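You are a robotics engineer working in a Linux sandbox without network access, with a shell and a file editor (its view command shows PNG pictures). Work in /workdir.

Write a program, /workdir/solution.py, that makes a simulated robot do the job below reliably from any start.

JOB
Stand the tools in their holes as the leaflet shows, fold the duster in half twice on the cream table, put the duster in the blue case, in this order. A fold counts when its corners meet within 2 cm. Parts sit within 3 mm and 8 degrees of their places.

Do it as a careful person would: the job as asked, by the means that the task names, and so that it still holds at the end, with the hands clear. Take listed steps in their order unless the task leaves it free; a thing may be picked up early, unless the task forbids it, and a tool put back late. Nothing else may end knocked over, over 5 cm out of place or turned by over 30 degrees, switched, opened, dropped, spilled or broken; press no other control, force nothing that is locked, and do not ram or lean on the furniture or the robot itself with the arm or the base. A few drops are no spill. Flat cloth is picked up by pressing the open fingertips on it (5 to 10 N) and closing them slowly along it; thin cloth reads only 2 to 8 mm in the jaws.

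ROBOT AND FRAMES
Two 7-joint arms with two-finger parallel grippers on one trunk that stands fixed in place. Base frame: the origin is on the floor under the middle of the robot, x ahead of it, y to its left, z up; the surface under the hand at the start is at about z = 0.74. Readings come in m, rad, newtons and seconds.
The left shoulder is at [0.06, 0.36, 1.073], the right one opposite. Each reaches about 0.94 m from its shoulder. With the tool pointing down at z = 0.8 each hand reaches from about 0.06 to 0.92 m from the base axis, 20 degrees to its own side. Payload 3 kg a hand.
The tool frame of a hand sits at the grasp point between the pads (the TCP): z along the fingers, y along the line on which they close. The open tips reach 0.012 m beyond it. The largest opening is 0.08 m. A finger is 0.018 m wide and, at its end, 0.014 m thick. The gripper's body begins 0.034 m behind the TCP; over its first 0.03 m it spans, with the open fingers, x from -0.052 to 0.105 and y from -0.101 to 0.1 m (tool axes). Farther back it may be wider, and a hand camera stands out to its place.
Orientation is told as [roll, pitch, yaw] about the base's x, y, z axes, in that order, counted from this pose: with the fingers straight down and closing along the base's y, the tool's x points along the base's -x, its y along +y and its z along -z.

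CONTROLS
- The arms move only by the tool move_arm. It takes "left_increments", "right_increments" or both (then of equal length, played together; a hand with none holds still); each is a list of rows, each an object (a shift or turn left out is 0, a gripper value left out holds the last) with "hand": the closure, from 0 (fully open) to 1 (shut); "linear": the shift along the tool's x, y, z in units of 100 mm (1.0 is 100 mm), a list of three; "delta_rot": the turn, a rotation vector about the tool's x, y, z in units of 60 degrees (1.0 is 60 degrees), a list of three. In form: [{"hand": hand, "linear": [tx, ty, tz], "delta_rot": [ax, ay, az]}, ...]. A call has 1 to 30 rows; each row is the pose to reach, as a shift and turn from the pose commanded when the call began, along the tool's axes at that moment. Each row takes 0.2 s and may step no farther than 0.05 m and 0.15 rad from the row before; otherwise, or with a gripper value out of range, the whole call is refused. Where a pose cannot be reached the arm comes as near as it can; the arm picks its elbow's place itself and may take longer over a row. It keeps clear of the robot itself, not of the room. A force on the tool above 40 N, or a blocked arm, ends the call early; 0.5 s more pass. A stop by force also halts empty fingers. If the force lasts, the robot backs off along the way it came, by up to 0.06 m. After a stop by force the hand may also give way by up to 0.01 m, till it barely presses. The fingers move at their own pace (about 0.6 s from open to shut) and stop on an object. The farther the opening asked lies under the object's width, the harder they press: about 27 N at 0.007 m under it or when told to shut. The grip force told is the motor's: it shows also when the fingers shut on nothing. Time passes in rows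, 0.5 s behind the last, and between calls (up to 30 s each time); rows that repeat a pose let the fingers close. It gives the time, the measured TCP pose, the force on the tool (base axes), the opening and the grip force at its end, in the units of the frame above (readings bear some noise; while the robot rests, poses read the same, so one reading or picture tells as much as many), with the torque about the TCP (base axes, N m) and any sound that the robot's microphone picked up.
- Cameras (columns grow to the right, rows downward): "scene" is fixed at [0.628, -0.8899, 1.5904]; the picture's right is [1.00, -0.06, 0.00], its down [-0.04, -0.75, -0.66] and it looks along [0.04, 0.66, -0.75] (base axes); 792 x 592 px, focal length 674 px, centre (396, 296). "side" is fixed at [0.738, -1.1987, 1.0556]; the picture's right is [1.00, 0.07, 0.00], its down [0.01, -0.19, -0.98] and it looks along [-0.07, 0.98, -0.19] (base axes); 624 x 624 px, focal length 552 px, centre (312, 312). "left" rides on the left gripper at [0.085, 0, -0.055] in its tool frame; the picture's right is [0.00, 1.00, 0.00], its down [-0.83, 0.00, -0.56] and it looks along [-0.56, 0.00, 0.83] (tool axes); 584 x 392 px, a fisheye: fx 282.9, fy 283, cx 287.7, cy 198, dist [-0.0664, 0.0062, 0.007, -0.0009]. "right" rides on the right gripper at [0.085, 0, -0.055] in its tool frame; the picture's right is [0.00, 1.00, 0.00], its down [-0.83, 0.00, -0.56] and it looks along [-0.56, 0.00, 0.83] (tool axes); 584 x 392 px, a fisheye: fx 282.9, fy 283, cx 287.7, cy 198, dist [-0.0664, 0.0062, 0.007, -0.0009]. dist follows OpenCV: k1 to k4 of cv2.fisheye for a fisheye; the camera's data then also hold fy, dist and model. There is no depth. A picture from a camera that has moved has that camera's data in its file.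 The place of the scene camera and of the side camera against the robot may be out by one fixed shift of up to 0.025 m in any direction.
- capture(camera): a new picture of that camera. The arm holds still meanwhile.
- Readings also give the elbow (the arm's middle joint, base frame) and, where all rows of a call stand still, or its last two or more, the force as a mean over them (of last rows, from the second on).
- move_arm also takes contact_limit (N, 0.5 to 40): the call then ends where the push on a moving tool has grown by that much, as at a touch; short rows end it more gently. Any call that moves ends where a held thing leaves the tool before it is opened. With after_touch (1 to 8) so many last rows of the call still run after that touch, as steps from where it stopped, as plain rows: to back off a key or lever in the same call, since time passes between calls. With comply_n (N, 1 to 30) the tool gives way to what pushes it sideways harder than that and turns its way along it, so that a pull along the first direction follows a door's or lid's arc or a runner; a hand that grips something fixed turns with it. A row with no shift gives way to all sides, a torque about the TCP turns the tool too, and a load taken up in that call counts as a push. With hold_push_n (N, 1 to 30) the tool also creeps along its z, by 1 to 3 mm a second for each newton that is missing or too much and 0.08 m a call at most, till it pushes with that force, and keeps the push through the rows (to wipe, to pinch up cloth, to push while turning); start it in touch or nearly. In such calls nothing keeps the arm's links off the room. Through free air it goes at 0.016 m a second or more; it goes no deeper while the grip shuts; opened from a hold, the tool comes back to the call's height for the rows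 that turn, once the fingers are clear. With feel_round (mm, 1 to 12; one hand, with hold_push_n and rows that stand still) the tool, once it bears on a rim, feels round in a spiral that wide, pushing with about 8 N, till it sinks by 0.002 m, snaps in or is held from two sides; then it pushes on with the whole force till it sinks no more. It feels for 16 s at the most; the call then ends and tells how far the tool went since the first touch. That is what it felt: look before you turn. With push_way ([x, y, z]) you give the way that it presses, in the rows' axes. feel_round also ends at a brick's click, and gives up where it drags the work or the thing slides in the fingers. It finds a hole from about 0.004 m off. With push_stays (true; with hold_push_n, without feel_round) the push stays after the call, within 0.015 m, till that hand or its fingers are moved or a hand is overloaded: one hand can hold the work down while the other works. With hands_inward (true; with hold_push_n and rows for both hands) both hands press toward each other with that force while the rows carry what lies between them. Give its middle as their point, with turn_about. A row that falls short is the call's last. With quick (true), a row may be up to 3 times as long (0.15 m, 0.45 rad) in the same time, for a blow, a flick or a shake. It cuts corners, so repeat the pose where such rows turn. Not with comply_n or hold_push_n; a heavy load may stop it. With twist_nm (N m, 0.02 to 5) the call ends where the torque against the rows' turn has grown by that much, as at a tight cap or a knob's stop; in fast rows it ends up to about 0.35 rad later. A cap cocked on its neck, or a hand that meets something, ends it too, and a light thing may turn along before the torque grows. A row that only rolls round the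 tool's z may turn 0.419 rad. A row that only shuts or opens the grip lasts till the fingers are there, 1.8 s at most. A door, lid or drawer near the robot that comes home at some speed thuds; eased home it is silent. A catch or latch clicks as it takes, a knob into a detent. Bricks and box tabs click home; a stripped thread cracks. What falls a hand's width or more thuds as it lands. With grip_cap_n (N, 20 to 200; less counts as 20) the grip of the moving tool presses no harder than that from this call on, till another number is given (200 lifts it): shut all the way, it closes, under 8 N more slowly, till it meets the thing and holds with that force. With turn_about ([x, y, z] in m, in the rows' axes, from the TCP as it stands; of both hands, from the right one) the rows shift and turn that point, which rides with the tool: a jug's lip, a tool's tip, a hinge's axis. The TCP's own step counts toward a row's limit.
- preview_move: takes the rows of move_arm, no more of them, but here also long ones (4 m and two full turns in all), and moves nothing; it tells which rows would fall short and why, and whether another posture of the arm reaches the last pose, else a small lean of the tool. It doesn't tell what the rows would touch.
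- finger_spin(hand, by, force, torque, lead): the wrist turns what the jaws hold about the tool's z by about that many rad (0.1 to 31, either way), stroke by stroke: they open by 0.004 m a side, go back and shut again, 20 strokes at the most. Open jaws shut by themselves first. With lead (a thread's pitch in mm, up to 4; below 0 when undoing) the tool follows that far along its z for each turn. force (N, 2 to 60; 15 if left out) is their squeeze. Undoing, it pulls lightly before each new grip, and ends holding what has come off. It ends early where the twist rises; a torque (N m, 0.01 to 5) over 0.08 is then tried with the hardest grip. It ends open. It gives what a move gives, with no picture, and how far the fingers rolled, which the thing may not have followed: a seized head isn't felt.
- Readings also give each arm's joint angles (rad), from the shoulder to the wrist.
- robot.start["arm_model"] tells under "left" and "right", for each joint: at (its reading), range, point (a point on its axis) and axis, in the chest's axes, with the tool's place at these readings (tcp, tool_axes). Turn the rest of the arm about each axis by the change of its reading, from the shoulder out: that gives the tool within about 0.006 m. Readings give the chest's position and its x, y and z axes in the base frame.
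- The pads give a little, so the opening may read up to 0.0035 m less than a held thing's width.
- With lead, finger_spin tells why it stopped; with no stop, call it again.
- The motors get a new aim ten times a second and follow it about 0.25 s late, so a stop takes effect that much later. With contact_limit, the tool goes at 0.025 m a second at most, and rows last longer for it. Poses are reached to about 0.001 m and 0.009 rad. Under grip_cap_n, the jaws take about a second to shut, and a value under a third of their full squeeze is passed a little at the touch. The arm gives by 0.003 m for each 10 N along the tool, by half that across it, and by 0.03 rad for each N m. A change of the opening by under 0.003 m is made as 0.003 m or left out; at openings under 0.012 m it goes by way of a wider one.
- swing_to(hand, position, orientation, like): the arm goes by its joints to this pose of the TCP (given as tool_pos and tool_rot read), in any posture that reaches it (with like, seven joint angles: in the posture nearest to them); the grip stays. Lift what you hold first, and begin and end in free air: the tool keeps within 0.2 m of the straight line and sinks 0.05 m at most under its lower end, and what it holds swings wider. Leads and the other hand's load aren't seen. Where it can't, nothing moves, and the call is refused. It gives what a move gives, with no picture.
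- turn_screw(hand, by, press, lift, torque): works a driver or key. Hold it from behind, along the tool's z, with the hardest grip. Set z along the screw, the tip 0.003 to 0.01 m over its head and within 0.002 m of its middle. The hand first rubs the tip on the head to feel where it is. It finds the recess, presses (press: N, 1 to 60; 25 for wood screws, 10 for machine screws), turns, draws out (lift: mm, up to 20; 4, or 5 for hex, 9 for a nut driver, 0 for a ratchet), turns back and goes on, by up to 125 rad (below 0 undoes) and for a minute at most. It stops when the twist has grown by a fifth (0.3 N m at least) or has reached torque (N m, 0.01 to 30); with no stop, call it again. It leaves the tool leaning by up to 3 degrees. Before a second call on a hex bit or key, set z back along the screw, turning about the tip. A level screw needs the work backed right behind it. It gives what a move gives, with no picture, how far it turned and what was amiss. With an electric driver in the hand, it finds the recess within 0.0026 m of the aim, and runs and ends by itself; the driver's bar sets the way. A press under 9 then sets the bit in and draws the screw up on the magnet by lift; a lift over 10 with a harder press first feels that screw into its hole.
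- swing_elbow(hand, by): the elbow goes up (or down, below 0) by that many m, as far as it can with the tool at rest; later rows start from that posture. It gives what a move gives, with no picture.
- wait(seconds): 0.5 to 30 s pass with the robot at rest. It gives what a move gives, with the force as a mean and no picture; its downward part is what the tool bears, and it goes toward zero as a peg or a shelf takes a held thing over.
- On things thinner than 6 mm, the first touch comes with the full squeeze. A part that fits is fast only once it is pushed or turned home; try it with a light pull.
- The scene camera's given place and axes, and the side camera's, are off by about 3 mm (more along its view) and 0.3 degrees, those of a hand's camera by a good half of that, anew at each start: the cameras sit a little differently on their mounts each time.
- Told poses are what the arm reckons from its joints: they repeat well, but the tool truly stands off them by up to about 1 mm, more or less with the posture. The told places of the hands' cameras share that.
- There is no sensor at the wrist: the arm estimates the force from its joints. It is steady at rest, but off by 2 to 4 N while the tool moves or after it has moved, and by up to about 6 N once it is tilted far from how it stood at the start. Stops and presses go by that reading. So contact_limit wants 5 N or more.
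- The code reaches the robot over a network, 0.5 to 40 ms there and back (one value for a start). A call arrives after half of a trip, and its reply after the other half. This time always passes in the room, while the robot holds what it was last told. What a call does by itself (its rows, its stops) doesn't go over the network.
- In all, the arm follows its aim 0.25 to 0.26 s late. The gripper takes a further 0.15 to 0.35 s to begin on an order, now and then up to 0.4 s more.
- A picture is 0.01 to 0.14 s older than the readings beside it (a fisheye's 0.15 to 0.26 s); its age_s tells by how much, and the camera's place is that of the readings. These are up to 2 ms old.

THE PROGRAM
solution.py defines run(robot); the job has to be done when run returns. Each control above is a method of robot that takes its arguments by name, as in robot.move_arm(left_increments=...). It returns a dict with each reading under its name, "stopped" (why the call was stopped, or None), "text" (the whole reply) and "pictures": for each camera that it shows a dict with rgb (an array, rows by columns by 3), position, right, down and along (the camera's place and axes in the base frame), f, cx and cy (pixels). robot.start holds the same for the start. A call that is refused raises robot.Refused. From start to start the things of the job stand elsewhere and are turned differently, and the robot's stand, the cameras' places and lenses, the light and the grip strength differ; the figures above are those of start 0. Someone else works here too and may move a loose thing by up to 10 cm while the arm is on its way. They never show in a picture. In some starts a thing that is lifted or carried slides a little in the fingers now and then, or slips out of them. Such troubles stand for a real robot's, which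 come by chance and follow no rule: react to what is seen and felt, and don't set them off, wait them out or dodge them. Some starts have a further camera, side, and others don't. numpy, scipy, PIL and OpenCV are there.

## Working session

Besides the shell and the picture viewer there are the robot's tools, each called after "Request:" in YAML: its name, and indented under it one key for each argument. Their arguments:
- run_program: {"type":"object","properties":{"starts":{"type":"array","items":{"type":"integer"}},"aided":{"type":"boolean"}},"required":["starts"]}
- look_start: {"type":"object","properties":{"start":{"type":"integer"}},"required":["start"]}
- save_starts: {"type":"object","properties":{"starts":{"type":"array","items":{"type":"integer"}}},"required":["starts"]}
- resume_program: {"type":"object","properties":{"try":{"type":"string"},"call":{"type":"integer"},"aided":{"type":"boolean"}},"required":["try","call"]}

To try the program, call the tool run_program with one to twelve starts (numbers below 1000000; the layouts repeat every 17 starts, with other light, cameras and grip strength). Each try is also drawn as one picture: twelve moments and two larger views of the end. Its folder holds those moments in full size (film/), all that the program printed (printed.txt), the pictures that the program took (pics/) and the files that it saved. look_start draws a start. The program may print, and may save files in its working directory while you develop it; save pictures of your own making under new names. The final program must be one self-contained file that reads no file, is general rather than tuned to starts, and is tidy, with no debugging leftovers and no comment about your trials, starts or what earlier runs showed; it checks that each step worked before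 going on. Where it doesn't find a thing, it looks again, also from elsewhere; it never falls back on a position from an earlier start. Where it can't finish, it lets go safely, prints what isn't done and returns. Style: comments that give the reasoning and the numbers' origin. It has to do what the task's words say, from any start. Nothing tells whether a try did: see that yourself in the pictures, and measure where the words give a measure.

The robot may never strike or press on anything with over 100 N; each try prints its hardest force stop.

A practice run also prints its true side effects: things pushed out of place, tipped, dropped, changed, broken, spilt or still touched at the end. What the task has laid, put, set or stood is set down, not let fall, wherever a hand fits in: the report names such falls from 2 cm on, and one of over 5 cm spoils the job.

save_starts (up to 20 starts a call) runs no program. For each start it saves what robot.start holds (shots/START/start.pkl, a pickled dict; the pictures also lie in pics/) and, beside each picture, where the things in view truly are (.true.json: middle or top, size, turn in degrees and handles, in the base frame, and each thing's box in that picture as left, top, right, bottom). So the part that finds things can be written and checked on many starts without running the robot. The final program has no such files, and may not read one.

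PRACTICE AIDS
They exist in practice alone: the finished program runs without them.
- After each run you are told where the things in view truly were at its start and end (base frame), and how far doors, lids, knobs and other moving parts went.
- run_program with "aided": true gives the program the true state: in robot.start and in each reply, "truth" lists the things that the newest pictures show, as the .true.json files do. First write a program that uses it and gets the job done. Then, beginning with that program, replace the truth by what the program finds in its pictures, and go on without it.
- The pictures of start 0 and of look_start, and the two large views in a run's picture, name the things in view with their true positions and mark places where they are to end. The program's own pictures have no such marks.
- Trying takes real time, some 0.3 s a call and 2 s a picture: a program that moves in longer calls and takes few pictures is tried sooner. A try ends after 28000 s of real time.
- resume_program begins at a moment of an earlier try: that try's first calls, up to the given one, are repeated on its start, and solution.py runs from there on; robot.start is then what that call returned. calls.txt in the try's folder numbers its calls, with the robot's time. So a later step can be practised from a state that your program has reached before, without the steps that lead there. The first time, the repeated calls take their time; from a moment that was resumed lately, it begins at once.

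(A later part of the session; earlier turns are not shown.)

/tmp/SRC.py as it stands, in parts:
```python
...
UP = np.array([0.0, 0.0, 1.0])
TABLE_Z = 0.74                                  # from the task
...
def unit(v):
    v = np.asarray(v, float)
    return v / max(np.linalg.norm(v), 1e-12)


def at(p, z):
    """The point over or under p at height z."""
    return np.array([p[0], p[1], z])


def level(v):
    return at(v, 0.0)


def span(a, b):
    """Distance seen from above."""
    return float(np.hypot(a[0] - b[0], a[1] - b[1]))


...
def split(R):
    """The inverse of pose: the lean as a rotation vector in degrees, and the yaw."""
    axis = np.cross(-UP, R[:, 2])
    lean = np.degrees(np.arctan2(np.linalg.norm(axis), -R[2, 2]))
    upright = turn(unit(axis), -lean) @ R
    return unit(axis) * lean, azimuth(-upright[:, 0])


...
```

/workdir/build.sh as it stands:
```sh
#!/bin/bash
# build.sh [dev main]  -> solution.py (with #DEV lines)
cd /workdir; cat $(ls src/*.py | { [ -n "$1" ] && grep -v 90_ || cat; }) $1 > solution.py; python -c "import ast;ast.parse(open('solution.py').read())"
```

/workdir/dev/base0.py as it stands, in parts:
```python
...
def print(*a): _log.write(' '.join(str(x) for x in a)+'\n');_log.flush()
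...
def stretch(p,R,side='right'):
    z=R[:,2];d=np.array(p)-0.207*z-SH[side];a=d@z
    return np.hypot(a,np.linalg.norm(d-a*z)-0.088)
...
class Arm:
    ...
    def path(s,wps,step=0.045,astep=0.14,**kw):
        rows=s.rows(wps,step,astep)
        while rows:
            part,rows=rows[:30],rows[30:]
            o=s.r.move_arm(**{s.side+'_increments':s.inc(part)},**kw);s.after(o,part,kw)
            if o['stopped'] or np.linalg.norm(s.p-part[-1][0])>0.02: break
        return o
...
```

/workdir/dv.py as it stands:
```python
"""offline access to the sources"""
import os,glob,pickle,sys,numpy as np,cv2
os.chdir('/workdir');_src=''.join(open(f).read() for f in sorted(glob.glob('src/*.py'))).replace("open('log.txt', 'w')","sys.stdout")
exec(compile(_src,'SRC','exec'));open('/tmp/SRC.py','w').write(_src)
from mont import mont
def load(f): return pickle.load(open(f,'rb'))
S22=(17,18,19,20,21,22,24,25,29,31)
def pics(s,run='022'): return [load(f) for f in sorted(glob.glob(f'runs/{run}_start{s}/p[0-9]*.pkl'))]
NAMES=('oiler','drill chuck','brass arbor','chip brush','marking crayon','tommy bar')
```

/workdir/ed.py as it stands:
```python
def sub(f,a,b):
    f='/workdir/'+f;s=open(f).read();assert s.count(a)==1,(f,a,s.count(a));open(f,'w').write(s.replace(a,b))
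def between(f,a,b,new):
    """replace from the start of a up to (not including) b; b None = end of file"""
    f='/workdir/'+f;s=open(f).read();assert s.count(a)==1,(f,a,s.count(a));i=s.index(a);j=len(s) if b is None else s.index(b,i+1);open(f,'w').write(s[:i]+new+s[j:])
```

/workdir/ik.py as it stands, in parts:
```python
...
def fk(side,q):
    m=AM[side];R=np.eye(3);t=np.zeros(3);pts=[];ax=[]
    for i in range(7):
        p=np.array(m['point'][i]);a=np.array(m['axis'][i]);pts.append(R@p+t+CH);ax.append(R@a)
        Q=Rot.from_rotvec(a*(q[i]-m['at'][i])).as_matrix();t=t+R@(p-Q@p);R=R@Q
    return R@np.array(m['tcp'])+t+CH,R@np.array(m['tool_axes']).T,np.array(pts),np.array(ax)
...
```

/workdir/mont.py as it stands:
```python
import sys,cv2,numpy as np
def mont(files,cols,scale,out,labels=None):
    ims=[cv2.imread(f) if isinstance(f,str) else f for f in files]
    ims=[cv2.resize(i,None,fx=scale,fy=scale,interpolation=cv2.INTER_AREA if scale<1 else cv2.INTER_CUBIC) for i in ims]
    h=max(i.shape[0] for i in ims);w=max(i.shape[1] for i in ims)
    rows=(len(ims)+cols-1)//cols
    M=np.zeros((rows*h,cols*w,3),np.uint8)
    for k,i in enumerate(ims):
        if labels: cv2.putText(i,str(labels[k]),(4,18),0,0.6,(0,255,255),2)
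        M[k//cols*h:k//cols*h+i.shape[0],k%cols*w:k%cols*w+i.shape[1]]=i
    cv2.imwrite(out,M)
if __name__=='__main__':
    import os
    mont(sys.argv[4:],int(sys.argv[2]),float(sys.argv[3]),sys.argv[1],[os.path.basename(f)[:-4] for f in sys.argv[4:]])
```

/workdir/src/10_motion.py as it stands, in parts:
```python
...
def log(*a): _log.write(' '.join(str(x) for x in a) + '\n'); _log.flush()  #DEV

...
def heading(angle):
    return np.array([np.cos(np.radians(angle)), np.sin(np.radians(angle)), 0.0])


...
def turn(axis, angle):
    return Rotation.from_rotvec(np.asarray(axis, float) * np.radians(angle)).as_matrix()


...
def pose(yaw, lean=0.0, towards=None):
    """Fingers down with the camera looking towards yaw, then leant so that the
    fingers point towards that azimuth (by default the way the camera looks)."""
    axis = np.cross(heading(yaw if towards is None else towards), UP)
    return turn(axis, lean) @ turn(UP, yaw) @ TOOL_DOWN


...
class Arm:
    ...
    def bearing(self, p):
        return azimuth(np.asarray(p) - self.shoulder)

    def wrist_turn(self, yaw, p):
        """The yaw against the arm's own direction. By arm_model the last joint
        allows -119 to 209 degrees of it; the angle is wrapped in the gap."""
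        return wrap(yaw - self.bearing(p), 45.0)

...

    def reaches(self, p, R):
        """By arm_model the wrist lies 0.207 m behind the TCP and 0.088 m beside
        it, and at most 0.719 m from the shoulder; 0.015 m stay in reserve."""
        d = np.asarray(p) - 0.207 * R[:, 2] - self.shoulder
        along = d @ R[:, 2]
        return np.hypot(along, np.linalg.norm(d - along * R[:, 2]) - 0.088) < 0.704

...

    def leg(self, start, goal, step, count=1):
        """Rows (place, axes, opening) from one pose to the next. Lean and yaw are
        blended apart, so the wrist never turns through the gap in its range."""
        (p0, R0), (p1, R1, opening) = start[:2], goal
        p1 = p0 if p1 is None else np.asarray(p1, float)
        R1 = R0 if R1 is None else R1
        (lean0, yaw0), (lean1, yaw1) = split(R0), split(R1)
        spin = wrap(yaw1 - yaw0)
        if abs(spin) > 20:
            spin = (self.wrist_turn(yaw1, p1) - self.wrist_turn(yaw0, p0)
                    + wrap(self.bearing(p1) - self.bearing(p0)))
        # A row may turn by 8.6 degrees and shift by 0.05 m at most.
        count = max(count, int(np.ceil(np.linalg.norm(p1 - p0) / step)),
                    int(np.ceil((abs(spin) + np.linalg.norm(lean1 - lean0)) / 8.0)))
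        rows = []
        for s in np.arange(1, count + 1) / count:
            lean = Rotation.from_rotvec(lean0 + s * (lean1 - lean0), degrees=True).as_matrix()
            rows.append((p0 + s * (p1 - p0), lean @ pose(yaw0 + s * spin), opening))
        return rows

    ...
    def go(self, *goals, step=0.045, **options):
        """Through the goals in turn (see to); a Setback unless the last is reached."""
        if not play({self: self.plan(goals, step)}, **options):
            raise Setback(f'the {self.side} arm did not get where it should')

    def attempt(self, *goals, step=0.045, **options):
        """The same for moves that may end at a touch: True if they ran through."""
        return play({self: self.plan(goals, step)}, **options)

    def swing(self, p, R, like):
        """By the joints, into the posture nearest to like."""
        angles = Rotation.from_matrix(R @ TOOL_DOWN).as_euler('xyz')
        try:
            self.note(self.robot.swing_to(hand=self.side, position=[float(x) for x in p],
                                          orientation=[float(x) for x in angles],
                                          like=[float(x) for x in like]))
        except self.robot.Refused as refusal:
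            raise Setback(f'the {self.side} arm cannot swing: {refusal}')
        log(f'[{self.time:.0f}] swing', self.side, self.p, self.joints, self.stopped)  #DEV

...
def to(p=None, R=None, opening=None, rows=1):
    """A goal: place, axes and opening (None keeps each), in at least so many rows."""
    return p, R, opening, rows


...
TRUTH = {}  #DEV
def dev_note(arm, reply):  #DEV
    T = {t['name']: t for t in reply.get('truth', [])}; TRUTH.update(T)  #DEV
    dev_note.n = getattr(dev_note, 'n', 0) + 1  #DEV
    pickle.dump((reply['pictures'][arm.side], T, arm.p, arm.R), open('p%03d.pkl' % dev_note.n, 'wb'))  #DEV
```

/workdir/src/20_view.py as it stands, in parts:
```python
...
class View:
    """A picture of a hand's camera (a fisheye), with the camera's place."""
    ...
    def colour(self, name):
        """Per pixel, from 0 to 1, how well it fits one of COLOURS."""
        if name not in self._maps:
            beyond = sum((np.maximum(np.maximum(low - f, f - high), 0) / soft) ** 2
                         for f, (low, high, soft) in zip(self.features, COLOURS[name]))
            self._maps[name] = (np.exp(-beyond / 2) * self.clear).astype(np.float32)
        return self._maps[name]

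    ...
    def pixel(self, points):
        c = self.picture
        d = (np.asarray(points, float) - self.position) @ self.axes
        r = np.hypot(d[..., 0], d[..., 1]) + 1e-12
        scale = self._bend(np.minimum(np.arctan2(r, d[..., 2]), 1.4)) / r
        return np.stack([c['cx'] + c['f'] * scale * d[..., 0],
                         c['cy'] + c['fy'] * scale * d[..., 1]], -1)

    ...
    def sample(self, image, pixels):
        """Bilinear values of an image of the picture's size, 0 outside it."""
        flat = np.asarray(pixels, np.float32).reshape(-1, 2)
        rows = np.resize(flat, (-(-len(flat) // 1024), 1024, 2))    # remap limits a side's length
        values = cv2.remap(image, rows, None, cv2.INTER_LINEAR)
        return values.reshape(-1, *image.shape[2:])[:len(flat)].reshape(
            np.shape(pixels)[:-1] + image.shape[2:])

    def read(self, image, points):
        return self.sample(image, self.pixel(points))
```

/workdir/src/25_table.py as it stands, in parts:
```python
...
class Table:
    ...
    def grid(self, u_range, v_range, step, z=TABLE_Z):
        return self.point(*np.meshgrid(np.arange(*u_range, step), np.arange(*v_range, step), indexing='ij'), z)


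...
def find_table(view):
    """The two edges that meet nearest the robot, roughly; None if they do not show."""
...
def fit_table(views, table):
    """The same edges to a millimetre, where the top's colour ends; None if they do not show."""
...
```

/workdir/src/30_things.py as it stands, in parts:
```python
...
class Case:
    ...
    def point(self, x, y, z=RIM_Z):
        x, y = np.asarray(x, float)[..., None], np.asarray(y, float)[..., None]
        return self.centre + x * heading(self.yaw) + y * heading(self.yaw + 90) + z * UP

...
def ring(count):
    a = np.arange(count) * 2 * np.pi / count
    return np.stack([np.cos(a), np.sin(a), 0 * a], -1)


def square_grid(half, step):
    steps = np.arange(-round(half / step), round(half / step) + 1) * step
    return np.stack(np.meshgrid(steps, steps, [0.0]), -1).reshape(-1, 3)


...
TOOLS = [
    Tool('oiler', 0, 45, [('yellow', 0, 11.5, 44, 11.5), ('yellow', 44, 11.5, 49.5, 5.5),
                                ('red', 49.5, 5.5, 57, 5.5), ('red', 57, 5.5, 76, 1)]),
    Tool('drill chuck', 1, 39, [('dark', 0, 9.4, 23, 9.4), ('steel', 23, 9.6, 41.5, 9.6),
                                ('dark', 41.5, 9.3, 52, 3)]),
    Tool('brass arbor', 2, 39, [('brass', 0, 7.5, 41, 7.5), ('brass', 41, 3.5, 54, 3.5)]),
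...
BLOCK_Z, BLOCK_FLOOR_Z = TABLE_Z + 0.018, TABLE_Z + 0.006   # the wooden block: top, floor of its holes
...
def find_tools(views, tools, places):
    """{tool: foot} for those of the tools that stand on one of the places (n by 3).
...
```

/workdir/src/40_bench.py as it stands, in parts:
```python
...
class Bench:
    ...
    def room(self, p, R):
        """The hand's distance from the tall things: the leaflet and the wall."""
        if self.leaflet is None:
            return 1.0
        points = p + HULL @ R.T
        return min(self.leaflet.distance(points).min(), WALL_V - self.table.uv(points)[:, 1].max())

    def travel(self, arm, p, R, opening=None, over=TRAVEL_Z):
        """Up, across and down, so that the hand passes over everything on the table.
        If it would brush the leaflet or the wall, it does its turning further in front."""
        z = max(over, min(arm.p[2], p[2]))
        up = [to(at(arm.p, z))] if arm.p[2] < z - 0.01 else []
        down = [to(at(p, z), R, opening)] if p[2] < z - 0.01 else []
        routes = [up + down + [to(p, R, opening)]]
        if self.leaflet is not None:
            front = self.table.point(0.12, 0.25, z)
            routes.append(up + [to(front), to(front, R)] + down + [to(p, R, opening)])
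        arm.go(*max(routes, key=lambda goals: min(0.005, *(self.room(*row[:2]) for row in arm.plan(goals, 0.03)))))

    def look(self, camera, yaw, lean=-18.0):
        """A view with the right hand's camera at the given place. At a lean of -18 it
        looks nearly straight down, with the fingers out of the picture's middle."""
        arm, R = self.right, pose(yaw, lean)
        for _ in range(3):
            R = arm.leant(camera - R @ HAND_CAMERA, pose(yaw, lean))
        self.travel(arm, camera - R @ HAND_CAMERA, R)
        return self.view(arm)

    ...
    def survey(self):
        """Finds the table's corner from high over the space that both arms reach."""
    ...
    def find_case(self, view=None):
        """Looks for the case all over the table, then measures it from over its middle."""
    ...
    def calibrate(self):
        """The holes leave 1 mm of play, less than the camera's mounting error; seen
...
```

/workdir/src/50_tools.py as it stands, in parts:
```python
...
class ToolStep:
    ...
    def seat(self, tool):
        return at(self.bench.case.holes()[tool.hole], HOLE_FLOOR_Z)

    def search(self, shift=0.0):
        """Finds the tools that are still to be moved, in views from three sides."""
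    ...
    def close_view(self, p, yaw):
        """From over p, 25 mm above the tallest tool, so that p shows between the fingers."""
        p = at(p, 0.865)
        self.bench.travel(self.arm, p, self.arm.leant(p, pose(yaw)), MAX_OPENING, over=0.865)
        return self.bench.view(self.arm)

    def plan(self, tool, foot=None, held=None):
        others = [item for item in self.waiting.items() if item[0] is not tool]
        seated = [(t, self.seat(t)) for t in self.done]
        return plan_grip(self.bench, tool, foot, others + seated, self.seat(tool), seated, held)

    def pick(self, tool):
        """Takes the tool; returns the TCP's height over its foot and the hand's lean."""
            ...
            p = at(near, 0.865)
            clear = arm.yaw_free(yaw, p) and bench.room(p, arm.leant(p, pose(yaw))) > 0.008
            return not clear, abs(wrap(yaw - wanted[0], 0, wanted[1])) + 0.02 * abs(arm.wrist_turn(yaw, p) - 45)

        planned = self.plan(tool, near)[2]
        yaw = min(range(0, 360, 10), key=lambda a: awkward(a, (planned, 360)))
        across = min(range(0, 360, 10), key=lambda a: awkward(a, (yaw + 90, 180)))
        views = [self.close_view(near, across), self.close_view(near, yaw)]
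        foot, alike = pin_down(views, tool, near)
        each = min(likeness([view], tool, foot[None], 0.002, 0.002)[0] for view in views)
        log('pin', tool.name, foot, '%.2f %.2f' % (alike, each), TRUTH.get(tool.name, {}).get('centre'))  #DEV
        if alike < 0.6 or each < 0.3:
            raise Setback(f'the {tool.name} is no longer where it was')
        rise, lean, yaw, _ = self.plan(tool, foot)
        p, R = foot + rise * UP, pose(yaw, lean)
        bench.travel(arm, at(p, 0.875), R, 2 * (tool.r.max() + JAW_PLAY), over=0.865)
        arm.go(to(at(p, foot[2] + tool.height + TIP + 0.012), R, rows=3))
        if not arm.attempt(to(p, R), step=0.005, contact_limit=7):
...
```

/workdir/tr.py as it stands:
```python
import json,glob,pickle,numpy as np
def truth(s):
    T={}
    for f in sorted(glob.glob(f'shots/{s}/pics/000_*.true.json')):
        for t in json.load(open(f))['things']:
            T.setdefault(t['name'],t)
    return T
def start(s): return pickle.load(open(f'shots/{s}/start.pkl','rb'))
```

```bash
cd /workdir; for s in 40 41 42 43 45 47 48; do echo == $s; grep -E "SETB|CASE|^\[.*!" runs/024_start$s/log.txt | grep -v "it sank" | cut -c1-330 | head -6; done; echo; grep -h inhand runs/024_*/log.txt | tr -d '[]' | awk '{ if ($2*$2+$3*$3>9 || $4*$4>4 || $5>1) print }'; grep -n inhand runs/024_*/log.txt | tr -d '[]' | awk '{ if ($2*$2+$3*$3>9 || $4*$4>4 || $5>1) print $1}'; grep -c feel runs/024_*/log.txt | tr '\n' ' '
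```

```text
== 40
[60] ! right p [ 0.3418 -0.2332  0.8851] off [ 0.0185  0.0337 -0.0001] ang 1.3 q [-0.417 -0.646  1.127  3.033  1.573  0.635 -1.607] F [-0.1  1.6 -0.8] time: 59.6
SETBACK 60 the right arm did not get where it should
[62] ! right p [ 0.3432 -0.233   0.8893] off [0.0013 0.0002 0.0143] ang 0.1 q [-0.459 -0.731  1.169  3.033  1.578  0.721 -1.588] F [-1.1  0.3  0.7] time: 61.7
== 41
[166] ! right p [0.5659 0.0822 0.8793] off [ 0.0003 -0.0008  0.    ] ang 0.0 q [ 0.248  0.579  0.463  1.967 -0.147  0.361 -0.487] F [ 0.3 -0.8  0.1] stopped in row 6 (right hand): the held thing left the tool; the commanded pose is now the measured one
SETBACK 166 the right arm did not get where it should
SETBACK 195 the drill chuck is no longer where it was
SETBACK 221 the drill chuck is no longer where it was
SETBACK 250 the drill chuck is no longer where it was
== 42
[26] ! right p [ 0.3319 -0.2673  0.8713] off [-0.1195 -0.2439 -0.0798] ang 172.5 q [-0.485 -1.374  1.667  3.032  1.546  1.065 -2.826] F [ 2.6 -2.5  1.7] time: 26.5
== 43
SETBACK 84 the hand met something over the drill chuck
SETBACK 123 the hand met something over the drill chuck
SETBACK 163 the hand met something over the drill chuck
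SETBACK 199 the hand met something over the drill chuck
== 45
SETBACK 93 the drill chuck is no longer where it was
SETBACK 119 the drill chuck is no longer where it was
SETBACK 144 the drill chuck is no longer where it was
SETBACK 169 the drill chuck is no longer where it was
== 47
SETBACK 96 the drill chuck is no longer where it was
== 48
[126] ! right p [ 0.4942 -0.0488  0.8772] off [-0.0004 -0.0007 -0.0019] ang 0.0 q [ 0.272  0.284  0.342  2.276 -0.164  0.606 -0.485] F [ 2.2 -0.6 -0.9] stopped in row 6 (right hand): the held thing left the tool; the commanded pose is now the measured one
SETBACK 126 the right arm did not get where it should

inhand -0.5 -0.2 16.5 0 0.0118
inhand -1.2 -0.8 17.7 3 0.0118
inhand  0.1  0.1 16.8 2 0.0122
inhand -1.4 -1.2 16.  6 0.0118
inhand  0.3 -0.5 16.5 1 0.0084
inhand  0.4 -1.5 14.3 1 0.0084
inhand -0.4 -0.5 14.3 2 0.0084
inhand -0.2 -1.3 13.7 2 0.0084
inhand 0.1 0.5 5.2 0 0.0088
inhand -0.6  0.3 -0.3 2 0.0229
runs/024_start41/log.txt:17:inhand
runs/024_start41/log.txt:22:inhand
runs/024_start41/log.txt:27:inhand
runs/024_start41/log.txt:32:inhand
runs/024_start45/log.txt:86:inhand
runs/024_start45/log.txt:91:inhand
runs/024_start45/log.txt:96:inhand
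runs/024_start45/log.txt:101:inhand
runs/024_start49/log.txt:57:inhand
runs/024_start50/log.txt:17:inhand
runs/024_start39/log.txt:0 runs/024_start40/log.txt:0 runs/024_start41/log.txt:6 runs/024_start42/log.txt:0 runs/024_start43/log.txt:1 runs/024_start44/log.txt:3 runs/024_start45/log.txt:7 runs/024_start46/log.txt:4 runs/024_start47/log.txt:2 runs/024_start48/log.txt:2 runs/024_start49/log.txt:2 runs/024_start50/log.txt:0 
```

```bash
cd /workdir; f(){ sed -n "$2p" runs/024_start$1/log.txt | grep -v "coarse\|^holes" | cut -c1-210; }; echo 41; f 41 13,50; echo 45; f 45 18,30; f 45 80,108; echo 48; f 48 28,50; echo 43; f 43 19,26
```

```text
41
grip oiler (0.045, 0, 60, 50) room 0.0050 0.0050
grasp 0.0224 [-0.0002 -0.0001 -0.0002] [0.  0.4 0.7]
grip oiler (np.float64(0.04480000000000006), 0, 0, 50) room 0.0050 0.0050
inhand [-0.5 -0.2 16.5] 0 0.0118
down False foot 0.7624 [ 0.5 -0.1 -0.5] 0.0118 [ 0.0002 -0.0001]
feel foot 0.7634 [ 4.8 -4.7  5.9] 0.0122 [-0.0048  0.0017] None
grip oiler (np.float64(0.04480000000000006), 0, 0, 50) room 0.0050 0.0050
inhand [-1.2 -0.8 17.7] 3 0.0118
down False foot 0.7639 [-1.1 -0.4  0. ] 0.0118 [0.0003 0.0005]
feel foot 0.7630 [-0.7  1.3  5.7] 0.0122 [0.0034 0.0014] None
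grip oiler (np.float64(0.04480000000000006), 0, 0, 50) room 0.0050 0.0050
inhand [ 0.1  0.1 16.8] 2 0.0122
down False foot 0.7627 [0.8 1.  0.4] 0.0118 [0.0001 0.    ]
feel foot 0.7629 [2.5 1.1 5.2] 0.0118 [-0.0029 -0.0032] None
grip oiler (np.float64(0.04480000000000006), 0, 0, 50) room 0.0050 0.0050
inhand [-1.4 -1.2 16. ] 6 0.0118
down False foot 0.7813 [-0.6 -0.1 -0.3] 0.0122 [0.0002 0.001 ]
[144] ! right p [ 0.6084 -0.125   0.8079] off [-0.0038 -0.0007 -0.0182] ang 1.9 q [ 0.192  0.569  0.211  2.026 -0.264  0.571 -0.3  ] F [ 0.8 -0.1  1.5] stopped in row 10 (right hand): it sank and bears again, o
feel foot 0.7631 [ 0.8 -0.1  1.5] 0.0118 [-0.0036  0.0003] stopped in row 10 (right hand): it sank and bears again, or is held from two sides; the commanded pose is now the measured one
seated? oiler {'name': 'oiler', 'centre': [0.612, -0.123, 0.784], 'size': [0.023, 0.023, 0.076], 'yaw': -94.0, 'tilt': 0, 'foot_top_z': [0.746, 0.822]} [1, 2, 3]
grip drill chuck (0.039, 20, 70, 50) room 0.0050 0.0050
pin drill chuck [0.5659 0.0827 0.74  ] 0.62 0.46 [0.566, 0.083, 0.766]
grip drill chuck (0.039, 20, 70, 50) room 0.0050 0.0050
grasp 0.0194 [-0.0003  0.0003  0.0003] [ 0.4 -0.4  1.5]
[166] ! right p [0.5659 0.0822 0.8793] off [ 0.0003 -0.0008  0.    ] ang 0.0 q [ 0.248  0.579  0.463  1.967 -0.147  0.361 -0.487] F [ 0.3 -0.8  0.1] stopped in row 6 (right hand): the held thing left the tool; 
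SETBACK 166 the right arm did not get where it should
leaflet 0.9451529223006219 (array([0.3  , 0.398]), np.float64(-46.92192623327489))
grip drill chuck (0.045, 30, 70, 50) room -0.0033 0.0050
pin drill chuck [ 0.6107 -0.1461  0.74  ] 0.45 0.35 [0.601, 0.088, 0.75]
45
down False foot 0.7646 [1.4 3.4 2.6] 0.0224 [-0.0001  0.0006]
[79] ! right p [0.5074 0.0612 0.7968] off [-0.0011 -0.0008 -0.0189] ang 0.2 q [ 0.541  0.784  0.281  1.625 -0.323  1.119 -0.075] F [-1.2  1.8  1.5] stopped in row 10 (right hand): it sank and bears again, or is
feel foot 0.7457 [-1.2  1.8  1.5] 0.0224 [-0.0012 -0.0002] stopped in row 10 (right hand): it sank and bears again, or is held from two sides; the commanded pose is now the measured one
seated? oiler {'name': 'oiler', 'centre': [0.508, 0.061, 0.784], 'size': [0.023, 0.023, 0.076], 'yaw': 70.0, 'tilt': 0, 'foot_top_z': [0.746, 0.822]} [1, 2, 3, 4, 5]
grip drill chuck (0.045, -20, 60, 330) room -0.0121 0.0027
pin drill chuck [0.52   0.0762 0.74  ] 0.42 0.00 [0.619, 0.073, 0.772]
SETBACK 93 the drill chuck is no longer where it was
leaflet 0.9454993746476248 (array([0.26, 0.43]), np.float64(-50.92704162956726))
grip marking crayon (0.052, 10, 150, 110) room 0.0047 0.0049
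pin marking crayon [0.6422 0.0503 0.746 ] 1.00 1.00 [0.641, 0.05, 0.781]
grip marking crayon (0.052, 10, 140, 110) room 0.0048 0.0049
grasp 0.009 [ 0.0001 -0.0004  0.    ] [-0.2  2.6  0.3]
grip marking crayon (np.float64(0.052000000000000046), 10, 0, 110) room 0.0050 0.0049
inhand [ 0.3 -0.5 16.5] 1 0.0084
down False foot 0.7621 [-1.5  1.7 -1.1] 0.0084 [-0.      0.0001]
feel foot 0.7600 [1.5 1.5 4.6] 0.0084 [-0.0018 -0.0013] None
grip marking crayon (np.float64(0.052000000000000046), 10, 0, 110) room 0.0050 0.0049
inhand [ 0.4 -1.5 14.3] 1 0.0084
down False foot 0.7602 [-1.8  2.8 -0.6] 0.0084 [-0.0001  0.0001]
feel foot 0.7601 [1.5 1.  6.8] 0.0087 [-0.0033 -0.0008] None
grip marking crayon (np.float64(0.052000000000000046), 10, 0, 110) room 0.0050 0.0049
inhand [-0.4 -0.5 14.3] 2 0.0084
down False foot 0.7779 [0.9 1.5 1.5] 0.0084 [-0.     -0.0003]
feel foot 0.7600 [2.9 1.8 5.5] 0.0084 [-0.0022 -0.0007] None
grip marking crayon (np.float64(0.052000000000000046), 10, 0, 110) room 0.0050 0.0049
inhand [-0.2 -1.3 13.7] 2 0.0084
down False foot 0.7602 [-1.8  1.4 -0.7] 0.0084 [ 0.0004 -0.0002]
feel foot 0.7599 [1.6 0.5 6.4] 0.0084 [-0.0025  0.0005] None
seated? marking crayon {'name': 'marking crayon', 'centre': [0.589, -0.036, 0.781], 'size': [0.01, 0.01, 0.07], 'yaw': -68.0, 'tilt': 0, 'foot_top_z': [0.746, 0.816]} [5]
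grip tommy bar (0.057, 0, 70, 100) room 0.0050 0.0049
pin tommy bar [0.5963 0.0965 0.746 ] 0.92 0.91 [0.596, 0.095, 0.778]
grip tommy bar (0.057, 0, 70, 100) room 0.0050 0.0049
grasp 0.0137 [-0.0001  0.     -0.0001] [ 0.2  2.5 -0.5]
48
inhand [ 0.  -0.4  0.3] 1 0.0189
down True foot 0.7470 [ 1.2 -2.  -1.2] 0.0189 [-0.0001 -0.    ]
seated? drill chuck {'name': 'drill chuck', 'centre': [0.639, -0.05, 0.772], 'size': [0.019, 0.019, 0.052], 'yaw': -148.0, 'tilt': 0, 'foot_top_z': [0.746, 0.798]} [2, 3, 4, 5]
grip brass arbor (0.039, 0, 70, 100) room 0.0050 0.0049
pin brass arbor [ 0.4951 -0.0483  0.74  ] 0.93 0.86 [0.494, -0.049, 0.767]
grip brass arbor (0.039, 0, 70, 100) room 0.0050 0.0049
grasp 0.015 [-0.0005  0.0002  0.0001] [ 0.6 -1.3 -0.3]
[126] ! right p [ 0.4942 -0.0488  0.8772] off [-0.0004 -0.0007 -0.0019] ang 0.0 q [ 0.272  0.284  0.342  2.276 -0.164  0.606 -0.485] F [ 2.2 -0.6 -0.9] stopped in row 6 (right hand): the held thing left the too
SETBACK 126 the right arm did not get where it should
leaflet 0.9349633418023586 (array([0.292, 0.394]), np.float64(-41.0343948666568))
grip brass arbor (0.039, 0, 70, 100) room 0.0050 0.0049
pin brass arbor [ 0.4926 -0.0462  0.74  ] 0.92 0.85 [0.492, -0.047, 0.767]
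grip brass arbor (0.039, 0, 70, 100) room 0.0050 0.0049
grasp 0.015 [0.0003 0.0002 0.0001] [ 0.9 -0.8 -1. ]
grip brass arbor (np.float64(0.039100000000000024), 0, 0, 100) room 0.0050 0.0049
inhand [-0.2  0.9 -0.4] 1 0.015
down False foot 0.7644 [ 0.6 -0.4 -1.7] 0.015 [-0.      0.0006]
[173] ! right p [ 0.6591 -0.0765  0.7848] off [-0.002  -0.0013 -0.0187] ang 0.6 q [ 0.141  0.785  0.323  1.737 -0.368  0.668 -1.082] F [ 0.9 -0.2 -1.1] stopped in row 10 (right hand): it sank and bears again, o
43
seated? oiler {'name': 'oiler', 'centre': [0.477, -0.014, 0.784], 'size': [0.023, 0.023, 0.076], 'yaw': 92.0, 'tilt': 0, 'foot_top_z': [0.746, 0.822]} [1, 2, 3, 4, 5]
grip drill chuck (0.045, -20, 130, 320) room 0.0025 0.0027
pin drill chuck [ 0.7082 -0.0036  0.74  ] 0.79 0.71 [0.708, -0.004, 0.766]
grip drill chuck (0.045, -20, 130, 320) room -0.0010 0.0027
SETBACK 84 the hand met something over the drill chuck
leaflet 0.9857208174653351 (array([0.272, 0.386]), np.float64(-41.153867704413415))
```

```bash
cd /workdir; ls runs/024_start43 | head -5; grep -n "" runs/024_start43/calls.txt | sed -n 52,58p | cut -c1-250; grep "^grip oiler" runs/024_start40/log.txt; cat ik.py; python - <<'E'
from tr import *
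m=start(0)['arm_model'];print(m['right'])
E
```

```text
calls.txt
film
film.png
log.txt
p001.pkl
52:52 80.6 s move_arm
53:53 81.7 s move_arm
54:54 83.8 s move_arm
55:55 84.9 s move_arm
56:56 87.4 s move_arm
57:57 93.9 s move_arm
58:58 95.4 s move_arm
grip oiler (0.045, 10, 70, 50) room 0.0050 0.0050
grip oiler (0.045, 20, 60, 50) room 0.0050 0.0050
grip oiler (np.float64(0.04520000000000002), 20, 0, 50) room 0.0050 0.0050
import numpy as np,pickle
from scipy.spatial.transform import Rotation as Rot
AM=pickle.load(open('/workdir/shots/0/start.pkl','rb'))['arm_model']
CH=np.array([0,0,1.0729])
def fk(side,q):
    m=AM[side];R=np.eye(3);t=np.zeros(3);pts=[];ax=[]
    for i in range(7):
        p=np.array(m['point'][i]);a=np.array(m['axis'][i]);pts.append(R@p+t+CH);ax.append(R@a)
        Q=Rot.from_rotvec(a*(q[i]-m['at'][i])).as_matrix();t=t+R@(p-Q@p);R=R@Q
    return R@np.array(m['tcp'])+t+CH,R@np.array(m['tool_axes']).T,np.array(pts),np.array(ax)
def ik(side,p,R,q,it=30):
    q=np.array(q,float);rg=np.array(AM[side]['range']);mid=rg.mean(1);hw=(rg[:,1]-rg[:,0])/2
    for _ in range(it):
        p0,R0,pts,ax=fk(side,q);e=np.r_[p-p0,0.3*Rot.from_matrix(R@R0.T).as_rotvec()]
        J=np.vstack([np.cross(ax,p0-pts).T,0.3*ax.T]);Jp=J.T@np.linalg.inv(J@J.T+1e-4*np.eye(6))
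        g=-0.05*((q-mid)/hw)**7
        q=np.clip(q+np.clip(Jp@e+(np.eye(7)-Jp@J)@g,-.2,.2),rg[:,0],rg[:,1])
    p0,R0,pts,ax=fk(side,q)
    return q,np.linalg.norm(p-p0),np.degrees(np.linalg.norm(Rot.from_matrix(R@R0.T).as_rotvec())),pts
def follow(side,wps,q=None):
    q=np.array(AM[side]['at'] if q is None else q)
    for p1,R1 in wps:
        p,R,_,_=fk(side,q);rv=Rot.from_matrix(R.T@R1).as_rotvec();p1=np.array(p1)
        for s in np.linspace(0,1,16)[1:]: q,e,a,pts=ik(side,p+(p1-p)*s,R@Rot.from_rotvec(rv*s).as_matrix(),q,6 if s<1 else 30)
        print(side,np.round(p1,2),'err %.3f %.1f'%(e,a),np.round(q,2),'elbow',np.round(pts[3],2),'wrist',np.round(pts[5],2))
    return q
def aim(az,down,spin=0):
    return Rot.from_euler('ZYZ',[az,down-90,spin],degrees=True).as_matrix()@np.diag([-1.,1,-1])
{'at': [-0.03368, -0.37577, -0.00175, 2.4864, -0.00052, 1.03079, -0.03526], 'range': [[-2.86234, 2.86234], [-1.72788, 1.72788], [-2.86234, 2.86234], [0.10472, 3.03687], [-2.86234, 2.86234], [-0.57596, 3.12414], [-3.64774, 2.07694]], 'point': [[0.06, -0.36, 0.0], [0.06, -0.36, 0.0], [-0.0559, -0.3561, 0.2939], [0.0208, -0.3588, 0.3242], [0.3923, -0.3719, 0.1976], [0.3923, -0.3719, 0.1976], [0.4803, -0.375, 0.0906]], 'axis': [[0.0, 0.0, 1.0], [0.0337, 0.9994, 0.0], [-0.3668, 0.0124, 0.9302], [0.0354, 0.9994, 0.0007], [0.8573, -0.03, -0.514], [0.0351, 0.9994, 0.0002], [0.0002, 0.0002, -1.0]], 'slides': [False, False, False, False, False, False, False], 'tcp': [0.4803, -0.3749, -0.0094], 'tool_axes': [[-1.0, -0.0001, -0.0002], [-0.0001, 1.0, 0.0002], [0.0002, 0.0002, -1.0]]}
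```

```bash
cd /workdir; python - <<'E'
from ik import *
for q4 in (3.037,3.0,2.95,2.9):
    print(q4,np.linalg.norm(fk('right',[0,0,0,q4,0,1,0])[2][4]-[.06,-.36,1.0729]))
E
cat > /tmp/a.py <<'E'
from dv import *
# chuck colours along its front in close views
rows=[]
for f in sorted(glob.glob('runs/02[234]_start*/p0*.pkl')):
    pic,T,p,R=load(f)
    t=T.get('drill chuck')
    if not t or abs(p[2]-.865)>.003 or span(p,t['centre'])>.008 or t['tilt']>1 or t['foot_top_z'][0]>.742: continue
    v0=View(load(f[:-7]+'001.pkl')[0]);v=View(pic,tint=v0.tint)
    foot=at(t['centre'],.74);tw=unit(level(v.position-foot))
    rows.append([[v.read(g,foot+z*UP+r*tw) for g in v.features] for z,r in ((.008,.009),(.015,.009),(.028,.009),(.036,.009),(.047,.005))])
rows=np.array(rows);print(len(rows));print(np.round(np.percentile(rows,[5,50,95],axis=0).transpose(1,2,0).reshape(5,9),2))
E
python - < /tmp/a.py; grep "coarse drill" runs/024_*/log.txt | sed 's/runs.024_start//' | awk -F: '!s[$1]++'
```

```text
3.037 0.21245686095250074
3.0 0.22453934152018518
2.95 0.24085123076576417
2.9 0.257114276369574
49
[[-0.03  0.01  0.06 -0.08  0.02  0.08 -1.65 -1.38 -1.15]
 [-0.02  0.01  0.04 -0.04  0.03  0.07 -1.62 -1.34 -1.07]
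 [ 0.    0.01  0.04 -0.09 -0.05 -0.01 -0.88 -0.56 -0.32]
 [-0.02  0.01  0.04 -0.06 -0.03  0.08 -1.13 -0.53 -0.34]
 [-0.04  0.    0.05  0.05  0.11  0.21 -1.65 -1.41 -1.32]]
39/log.txt:  coarse drill chuck [0.6188 0.0722 0.743 ] 0.58 next 0.45
40/log.txt:  coarse drill chuck [ 0.6252 -0.0761  0.743 ] 0.87 next 0.62
41/log.txt:  coarse drill chuck [0.5701 0.0782 0.743 ] 0.84 next 0.49
43/log.txt:  coarse drill chuck [ 0.7027 -0.0053  0.743 ] 0.85 next 0.44
44/log.txt:  coarse drill chuck [ 0.6936 -0.0635  0.743 ] 0.91 next 0.45
45/log.txt:  coarse drill chuck [0.5132 0.0677 0.743 ] 0.54 next 0.53
46/log.txt:  coarse drill chuck [0.651  0.1612 0.743 ] 0.87 next 0.59
47/log.txt:  coarse drill chuck [ 0.5401 -0.2155  0.743 ] 0.66 next 0.62
48/log.txt:  coarse drill chuck [0.6966 0.0677 0.743 ] 0.85 next 0.64
49/log.txt:  coarse drill chuck [ 0.4833 -0.017   0.743 ] 0.74 next 0.49
50/log.txt:  coarse drill chuck [ 0.5509 -0.0081  0.743 ] 0.84 next 0.67
```

```bash
cd /workdir; python - <<'E'
from ed import *
between('src/30_things.py','def likeness(','def find_tools(','''def cross_section(view, points, axes):
    """At points on a tool's axis: the unit vectors towards the camera and sideways, both
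    square to the axis, and the tangent of the angle between the axis and the line of sight."""
    sight = view.position - points
    along = (sight * axes).sum(-1, keepdims=True)
    toward = sight - along * axes
    distance = np.linalg.norm(toward, axis=-1, keepdims=True) + 1e-9
    return toward / distance, np.cross(toward / distance, axes), (distance / (abs(along) + 1e-9))[..., 0]


def likeness(views, tool, feet, axes=UP, every=0.004, margin=0.004, lowest=0.015):
    """For each of the feet (n by 3), from 0 to 1, how well the views show the tool there:
    its bands' colours down its middle, and others beside it. The lowest part is left
    out, since it may stand in a hole."""
    picks = np.searchsorted(tool.z, np.arange(tool.height - 0.002, lowest, -every))[::-1]
    z, r, colours = tool.z[picks], tool.r[picks], tool.colour[picks]
    # A band shows only in a view so slanting that nothing above it overhangs it.
    overhang = np.array([np.max((tool.r[k:] - tool.r[k]) / (tool.z[k:] - tool.z[k] + 1e-4)) for k in picks])
    # Steel mirrors what is round it and wood looks like the block, so they count for little.
    weight = np.where(np.isin(colours, ('steel', 'wood')), 0.15, 1.0)
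    total, seen = np.zeros(len(feet)), np.zeros(len(feet))
    for view in views:
        toward, aside, slant = cross_section(view, feet + tool.height / 2 * axes, axes)
        for k in range(len(picks)):
            middle, fits = feet + z[k] * axes, view.colour(colours[k])
            front = view.pixel(middle + 0.8 * r[k] * toward)
            beside = [view.read(fits, middle + s * (tool.r.max() + margin) * aside) for s in (-1, 1)]
            w = weight[k] * view.sample(view.clear, front) * (slant > overhang[k])
            total += w * view.sample(fits, front) * (1 - BES(beside) * weight[k])
            seen += w
    # A place that hardly shows in the views is not to score well on a few pixels.
    return total / np.maximum(seen, 0.6 * len(views) * weight.sum())
BES = lambda b: 0.5 * (b[0] + b[1])


def outline_fit(views, tool, feet, axes=UP, lowest=0.014):
    """For each of the feet, how sharply the colour changes across the tool's two sides."""
    picks = np.arange(np.searchsorted(tool.z, lowest), len(tool.z), 3)
    middles = feet[:, None] + tool.z[picks, None] * np.reshape(axes, (-1, 1, 3))
    total = np.zeros(len(feet))
    for view in views:
        aside = cross_section(view, feet + tool.height / 2 * axes, axes)[1][:, None]
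        for side in (-aside, aside):
            inner, outer = (view.pixel(middles + (tool.r[picks, None] + d) * side) for d in (-0.0008, 0.0008))
            change = np.linalg.norm(view.sample(view.ln, inner) - view.sample(view.ln, outer), axis=-1)
            total += (np.minimum(change, 0.8) * view.sample(view.clear, outer)).mean(1)
    return total / (2 * len(views))


def pin_down(views, tool, near):
    """The foot of the tool that stands near that place, from close views of two sides."""
    def best(feet):
        return feet[(outline_fit(views, tool, feet) + 0.5 * likeness(views, tool, feet, UP, 0.002, 0.002)).argmax()]

    foot = best(at(near, TABLE_Z + 0.003) + square_grid(0.015, 0.001))
    around = at(foot, BLOCK_Z) + (tool.r[0] + 0.005) * ring(24)
    in_block = sum(view.read(view.colour('block') - view.colour('table'), around).sum() for view in views) > 0
    return best(at(foot, BLOCK_FLOOR_Z if in_block else TABLE_Z) + square_grid(0.003, 0.00025))


''')
E
cat > /tmp/a.py <<'E'
from dv import *
import dv
from tr import truth
D=[]
for run,ks in (('023',(5,6,7)),('024',(5,6,7))):
  for d in sorted(glob.glob(f'runs/{run}_start*')):
    if not os.path.exists(d+'/p008.pkl'):continue
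    s=int(d.split('start')[1]);P=[load(d+'/p%03d.pkl'%(k+1)) for k in (0,)+ks]
    v0=View(P[0][0]);tb=fit_table([v0],find_table(v0));T=truth(s%17)
    D.append((s,[View(q[0],tint=v0.tint) for q in P[1:]],tb,T))
def ev(tool,lowest):
    out=[]
    for s,V,tb,T in D:
        feet=at(0*UP,0)+tb.grid((0.003,.42),(.003,.65),.004,.743).reshape(-1,3)
        sc=likeness(V,tool,feet,lowest=lowest);d=np.linalg.norm((feet-T[tool.name]['centre'])[:,:2],axis=1)
        out.append((sc[d<.012].max(),sc[d>.025].max()))
    o=np.array(out);print(tool.name,lowest,'true min %.2f false max %.2f gap min'%(o[:,0].min(),o[:,1].max()),np.sort(o[:,0]-o[:,1])[:4].round(2))
for name,f in (('mean',lambda b:.5*(b[0]+b[1])),('max',lambda b:np.maximum(*b))):
    dv.BES=f;print(name)
    for lo in (.015,.019,.024): ev(TOOLS[1],lo)
    for k in (0,2,3,5): ev(TOOLS[k],.015)
E
time python - < /tmp/a.py
```

```text
mean
drill chuck 0.015 true min 0.52 false max 0.69 gap min [-0.03  0.02  0.03  0.09]
drill chuck 0.019 true min 0.61 false max 0.73 gap min [0.01 0.07 0.07 0.09]
drill chuck 0.024 true min 0.73 false max 0.78 gap min [0.06 0.17 0.18 0.18]
oiler 0.015 true min 0.83 false max 0.53 gap min [0.33 0.34 0.37 0.38]
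brass arbor 0.015 true min 0.73 false max 0.77 gap min [0.03 0.04 0.15 0.16]
chip brush 0.015 true min 0.59 false max 0.52 gap min [0.19 0.2  0.22 0.25]
tommy bar 0.015 true min 0.59 false max 0.79 gap min [-0.14 -0.13 -0.1  -0.03]
max
drill chuck 0.015 true min 0.49 false max 0.63 gap min [-0.02  0.06  0.08  0.08]
drill chuck 0.019 true min 0.57 false max 0.67 gap min [-0.03  0.1   0.12  0.13]
drill chuck 0.024 true min 0.68 false max 0.76 gap min [0.02 0.14 0.15 0.22]
oiler 0.015 true min 0.82 false max 0.53 gap min [0.33 0.35 0.38 0.39]
brass arbor 0.015 true min 0.72 false max 0.71 gap min [0.09 0.13 0.2  0.21]
chip brush 0.015 true min 0.56 false max 0.51 gap min [0.17 0.18 0.19 0.25]
tommy bar 0.015 true min 0.53 false max 0.79 gap min [-0.2  -0.18 -0.17 -0.12]
real	0m16.911s
user	0m16.450s
sys	0m0.652s
```

```bash
cd /workdir; python - <<'E'
from ed import *
sub('src/30_things.py','(1 - BES(beside) * weight[k])','(1 - 0.5 * sum(beside) * weight[k])')
sub('src/30_things.py','BES = lambda b: 0.5 * (b[0] + b[1])\n','')
sub('src/30_things.py','lowest=0.015):','lowest=0.024):')
sub('src/50_tools.py','''        foot, alike = pin_down(views, tool, near)
        each = min(likeness([view], tool, foot[None], 0.002, 0.002)[0] for view in views)''','''        foot = pin_down(views, tool, near)
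        alike = likeness(views, tool, foot[None], UP, 0.002, 0.002)[0]
        each = min(likeness([view], tool, foot[None], UP, 0.002, 0.002)[0] for view in views)''')
between('src/10_motion.py','    def reaches(','    def leg(','''    def stretch(self, p, R):
        """The wrist's distance from the shoulder. By arm_model the wrist lies 0.207 m
        behind the TCP and 0.088 m beside it, and the elbow allows 0.212 to 0.719 m."""
        d = np.asarray(p) - 0.207 * R[:, 2] - self.shoulder
        along = d @ R[:, 2]
        return np.hypot(along, np.linalg.norm(d - along * R[:, 2]) - 0.088)

    def reaches(self, p, R):
        return 0.235 < self.stretch(p, R) < 0.704      # with some reserve at both ends

    def leant(self, p, R):
        """R, leant away from the shoulder or towards it as little as it takes to reach p."""
        axis = np.cross(heading(self.bearing(p)), UP) * (1 if self.stretch(p, R) > 0.5 else -1)
        for lean in range(61):
            if self.reaches(p, turn(axis, lean) @ R):
                break
        return turn(axis, lean) @ R

''')
between('src/40_bench.py','        arm.go(*max(routes','    def look(','''        routes = [[to(q, arm.leant(q, S), w) for q, S, w in arm.plan(goals, 0.045)] for goals in routes]
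        try:
            arm.go(*max(routes, key=lambda goals: min(0.005, *(self.room(*goal[:2]) for goal in goals))), step=0.046)
        except Setback:
            if arm.stopped:
                raise
            # The arm picks its elbow's place itself and may have wound itself up.
            arm.swing(at(p, z + 0.05), R)
            arm.go(to(p, R, opening))

''')
between('src/10_motion.py','    def swing(','        angles =','''    def swing(self, p, R):
        """By the joints, into the plain posture with the elbow up."""
        like = [np.radians(self.bearing(p)), 0.3, 0, 2.2, 0, 0.7, -np.radians(self.wrist_turn(split(R)[1], p))]
''')
E
cat > dev/d1.py <<'E'

def run(robot):
    b=Bench(robot);v=b.survey();b.find_case(v);arm=b.right;tb=b.table
    T={t['name']:t for t in robot.start['truth']}
    rng=np.random.default_rng(int(arm.other.joints[0]*1e4)%1000+int(b.case.yaw+400))
    if abs(b.case.yaw-122)<1.5 and b.case.centre[0]>.53:
        for yaw,lean,u in ((-45,30,.55),(-45,45,.55),(-45,55,.55),(135,-55,.56),(135,-65,.56),(135,-75,.56)):
            try:
                b.travel(arm,tb.point(u,.05,.85),pose(yaw,lean),0.01)
                arm.attempt(to(tb.point(u,.05,.745)),step=.004,contact_limit=6)
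                log('HULL',lean,arm.p[2]-TABLE_Z,arm.force,split(arm.R),arm.stopped)
                arm.go(to(at(arm.p,.9)))
            except Setback as e: log(e)
        return
    b.calibrate();st=ToolStep(b);st.search()
    for tool in TOOLS:
        try:
            rise,lean=st.pick(tool)
            s=rng.choice([0,0,rng.random(),1.])
            arm.go(to(arm.p+s*level(st.seat(tool)-arm.p)+level(rng.normal(size=3))*.003,rows=2))
            arm.attempt(to(opening=.05),to(),to(),to(),to(),to(opening=.08))
            b.view(arm);log('DROP',tool.name,s,TRUTH.get(tool.name))
        except Exception as e: log('fail',e)
    log('SEARCH',dev_note.n+1)
    st.search()
    for tool in TOOLS:
        t=TRUTH[tool.name]
        if t['tilt']>20 and t['centre'][2]>.7:
            try:
                a=arm.bearing(t['centre'])+rng.uniform(-10,60)
                log('CLOSE',tool.name,dev_note.n+1,t)
                for y in (a,a+90): st.close_view(np.array(t['centre'])+rng.normal(size=3)*.004,y)
            except Setback as e: log(e)
E
./build.sh dev/d1.py
```

```text
(no output)
```

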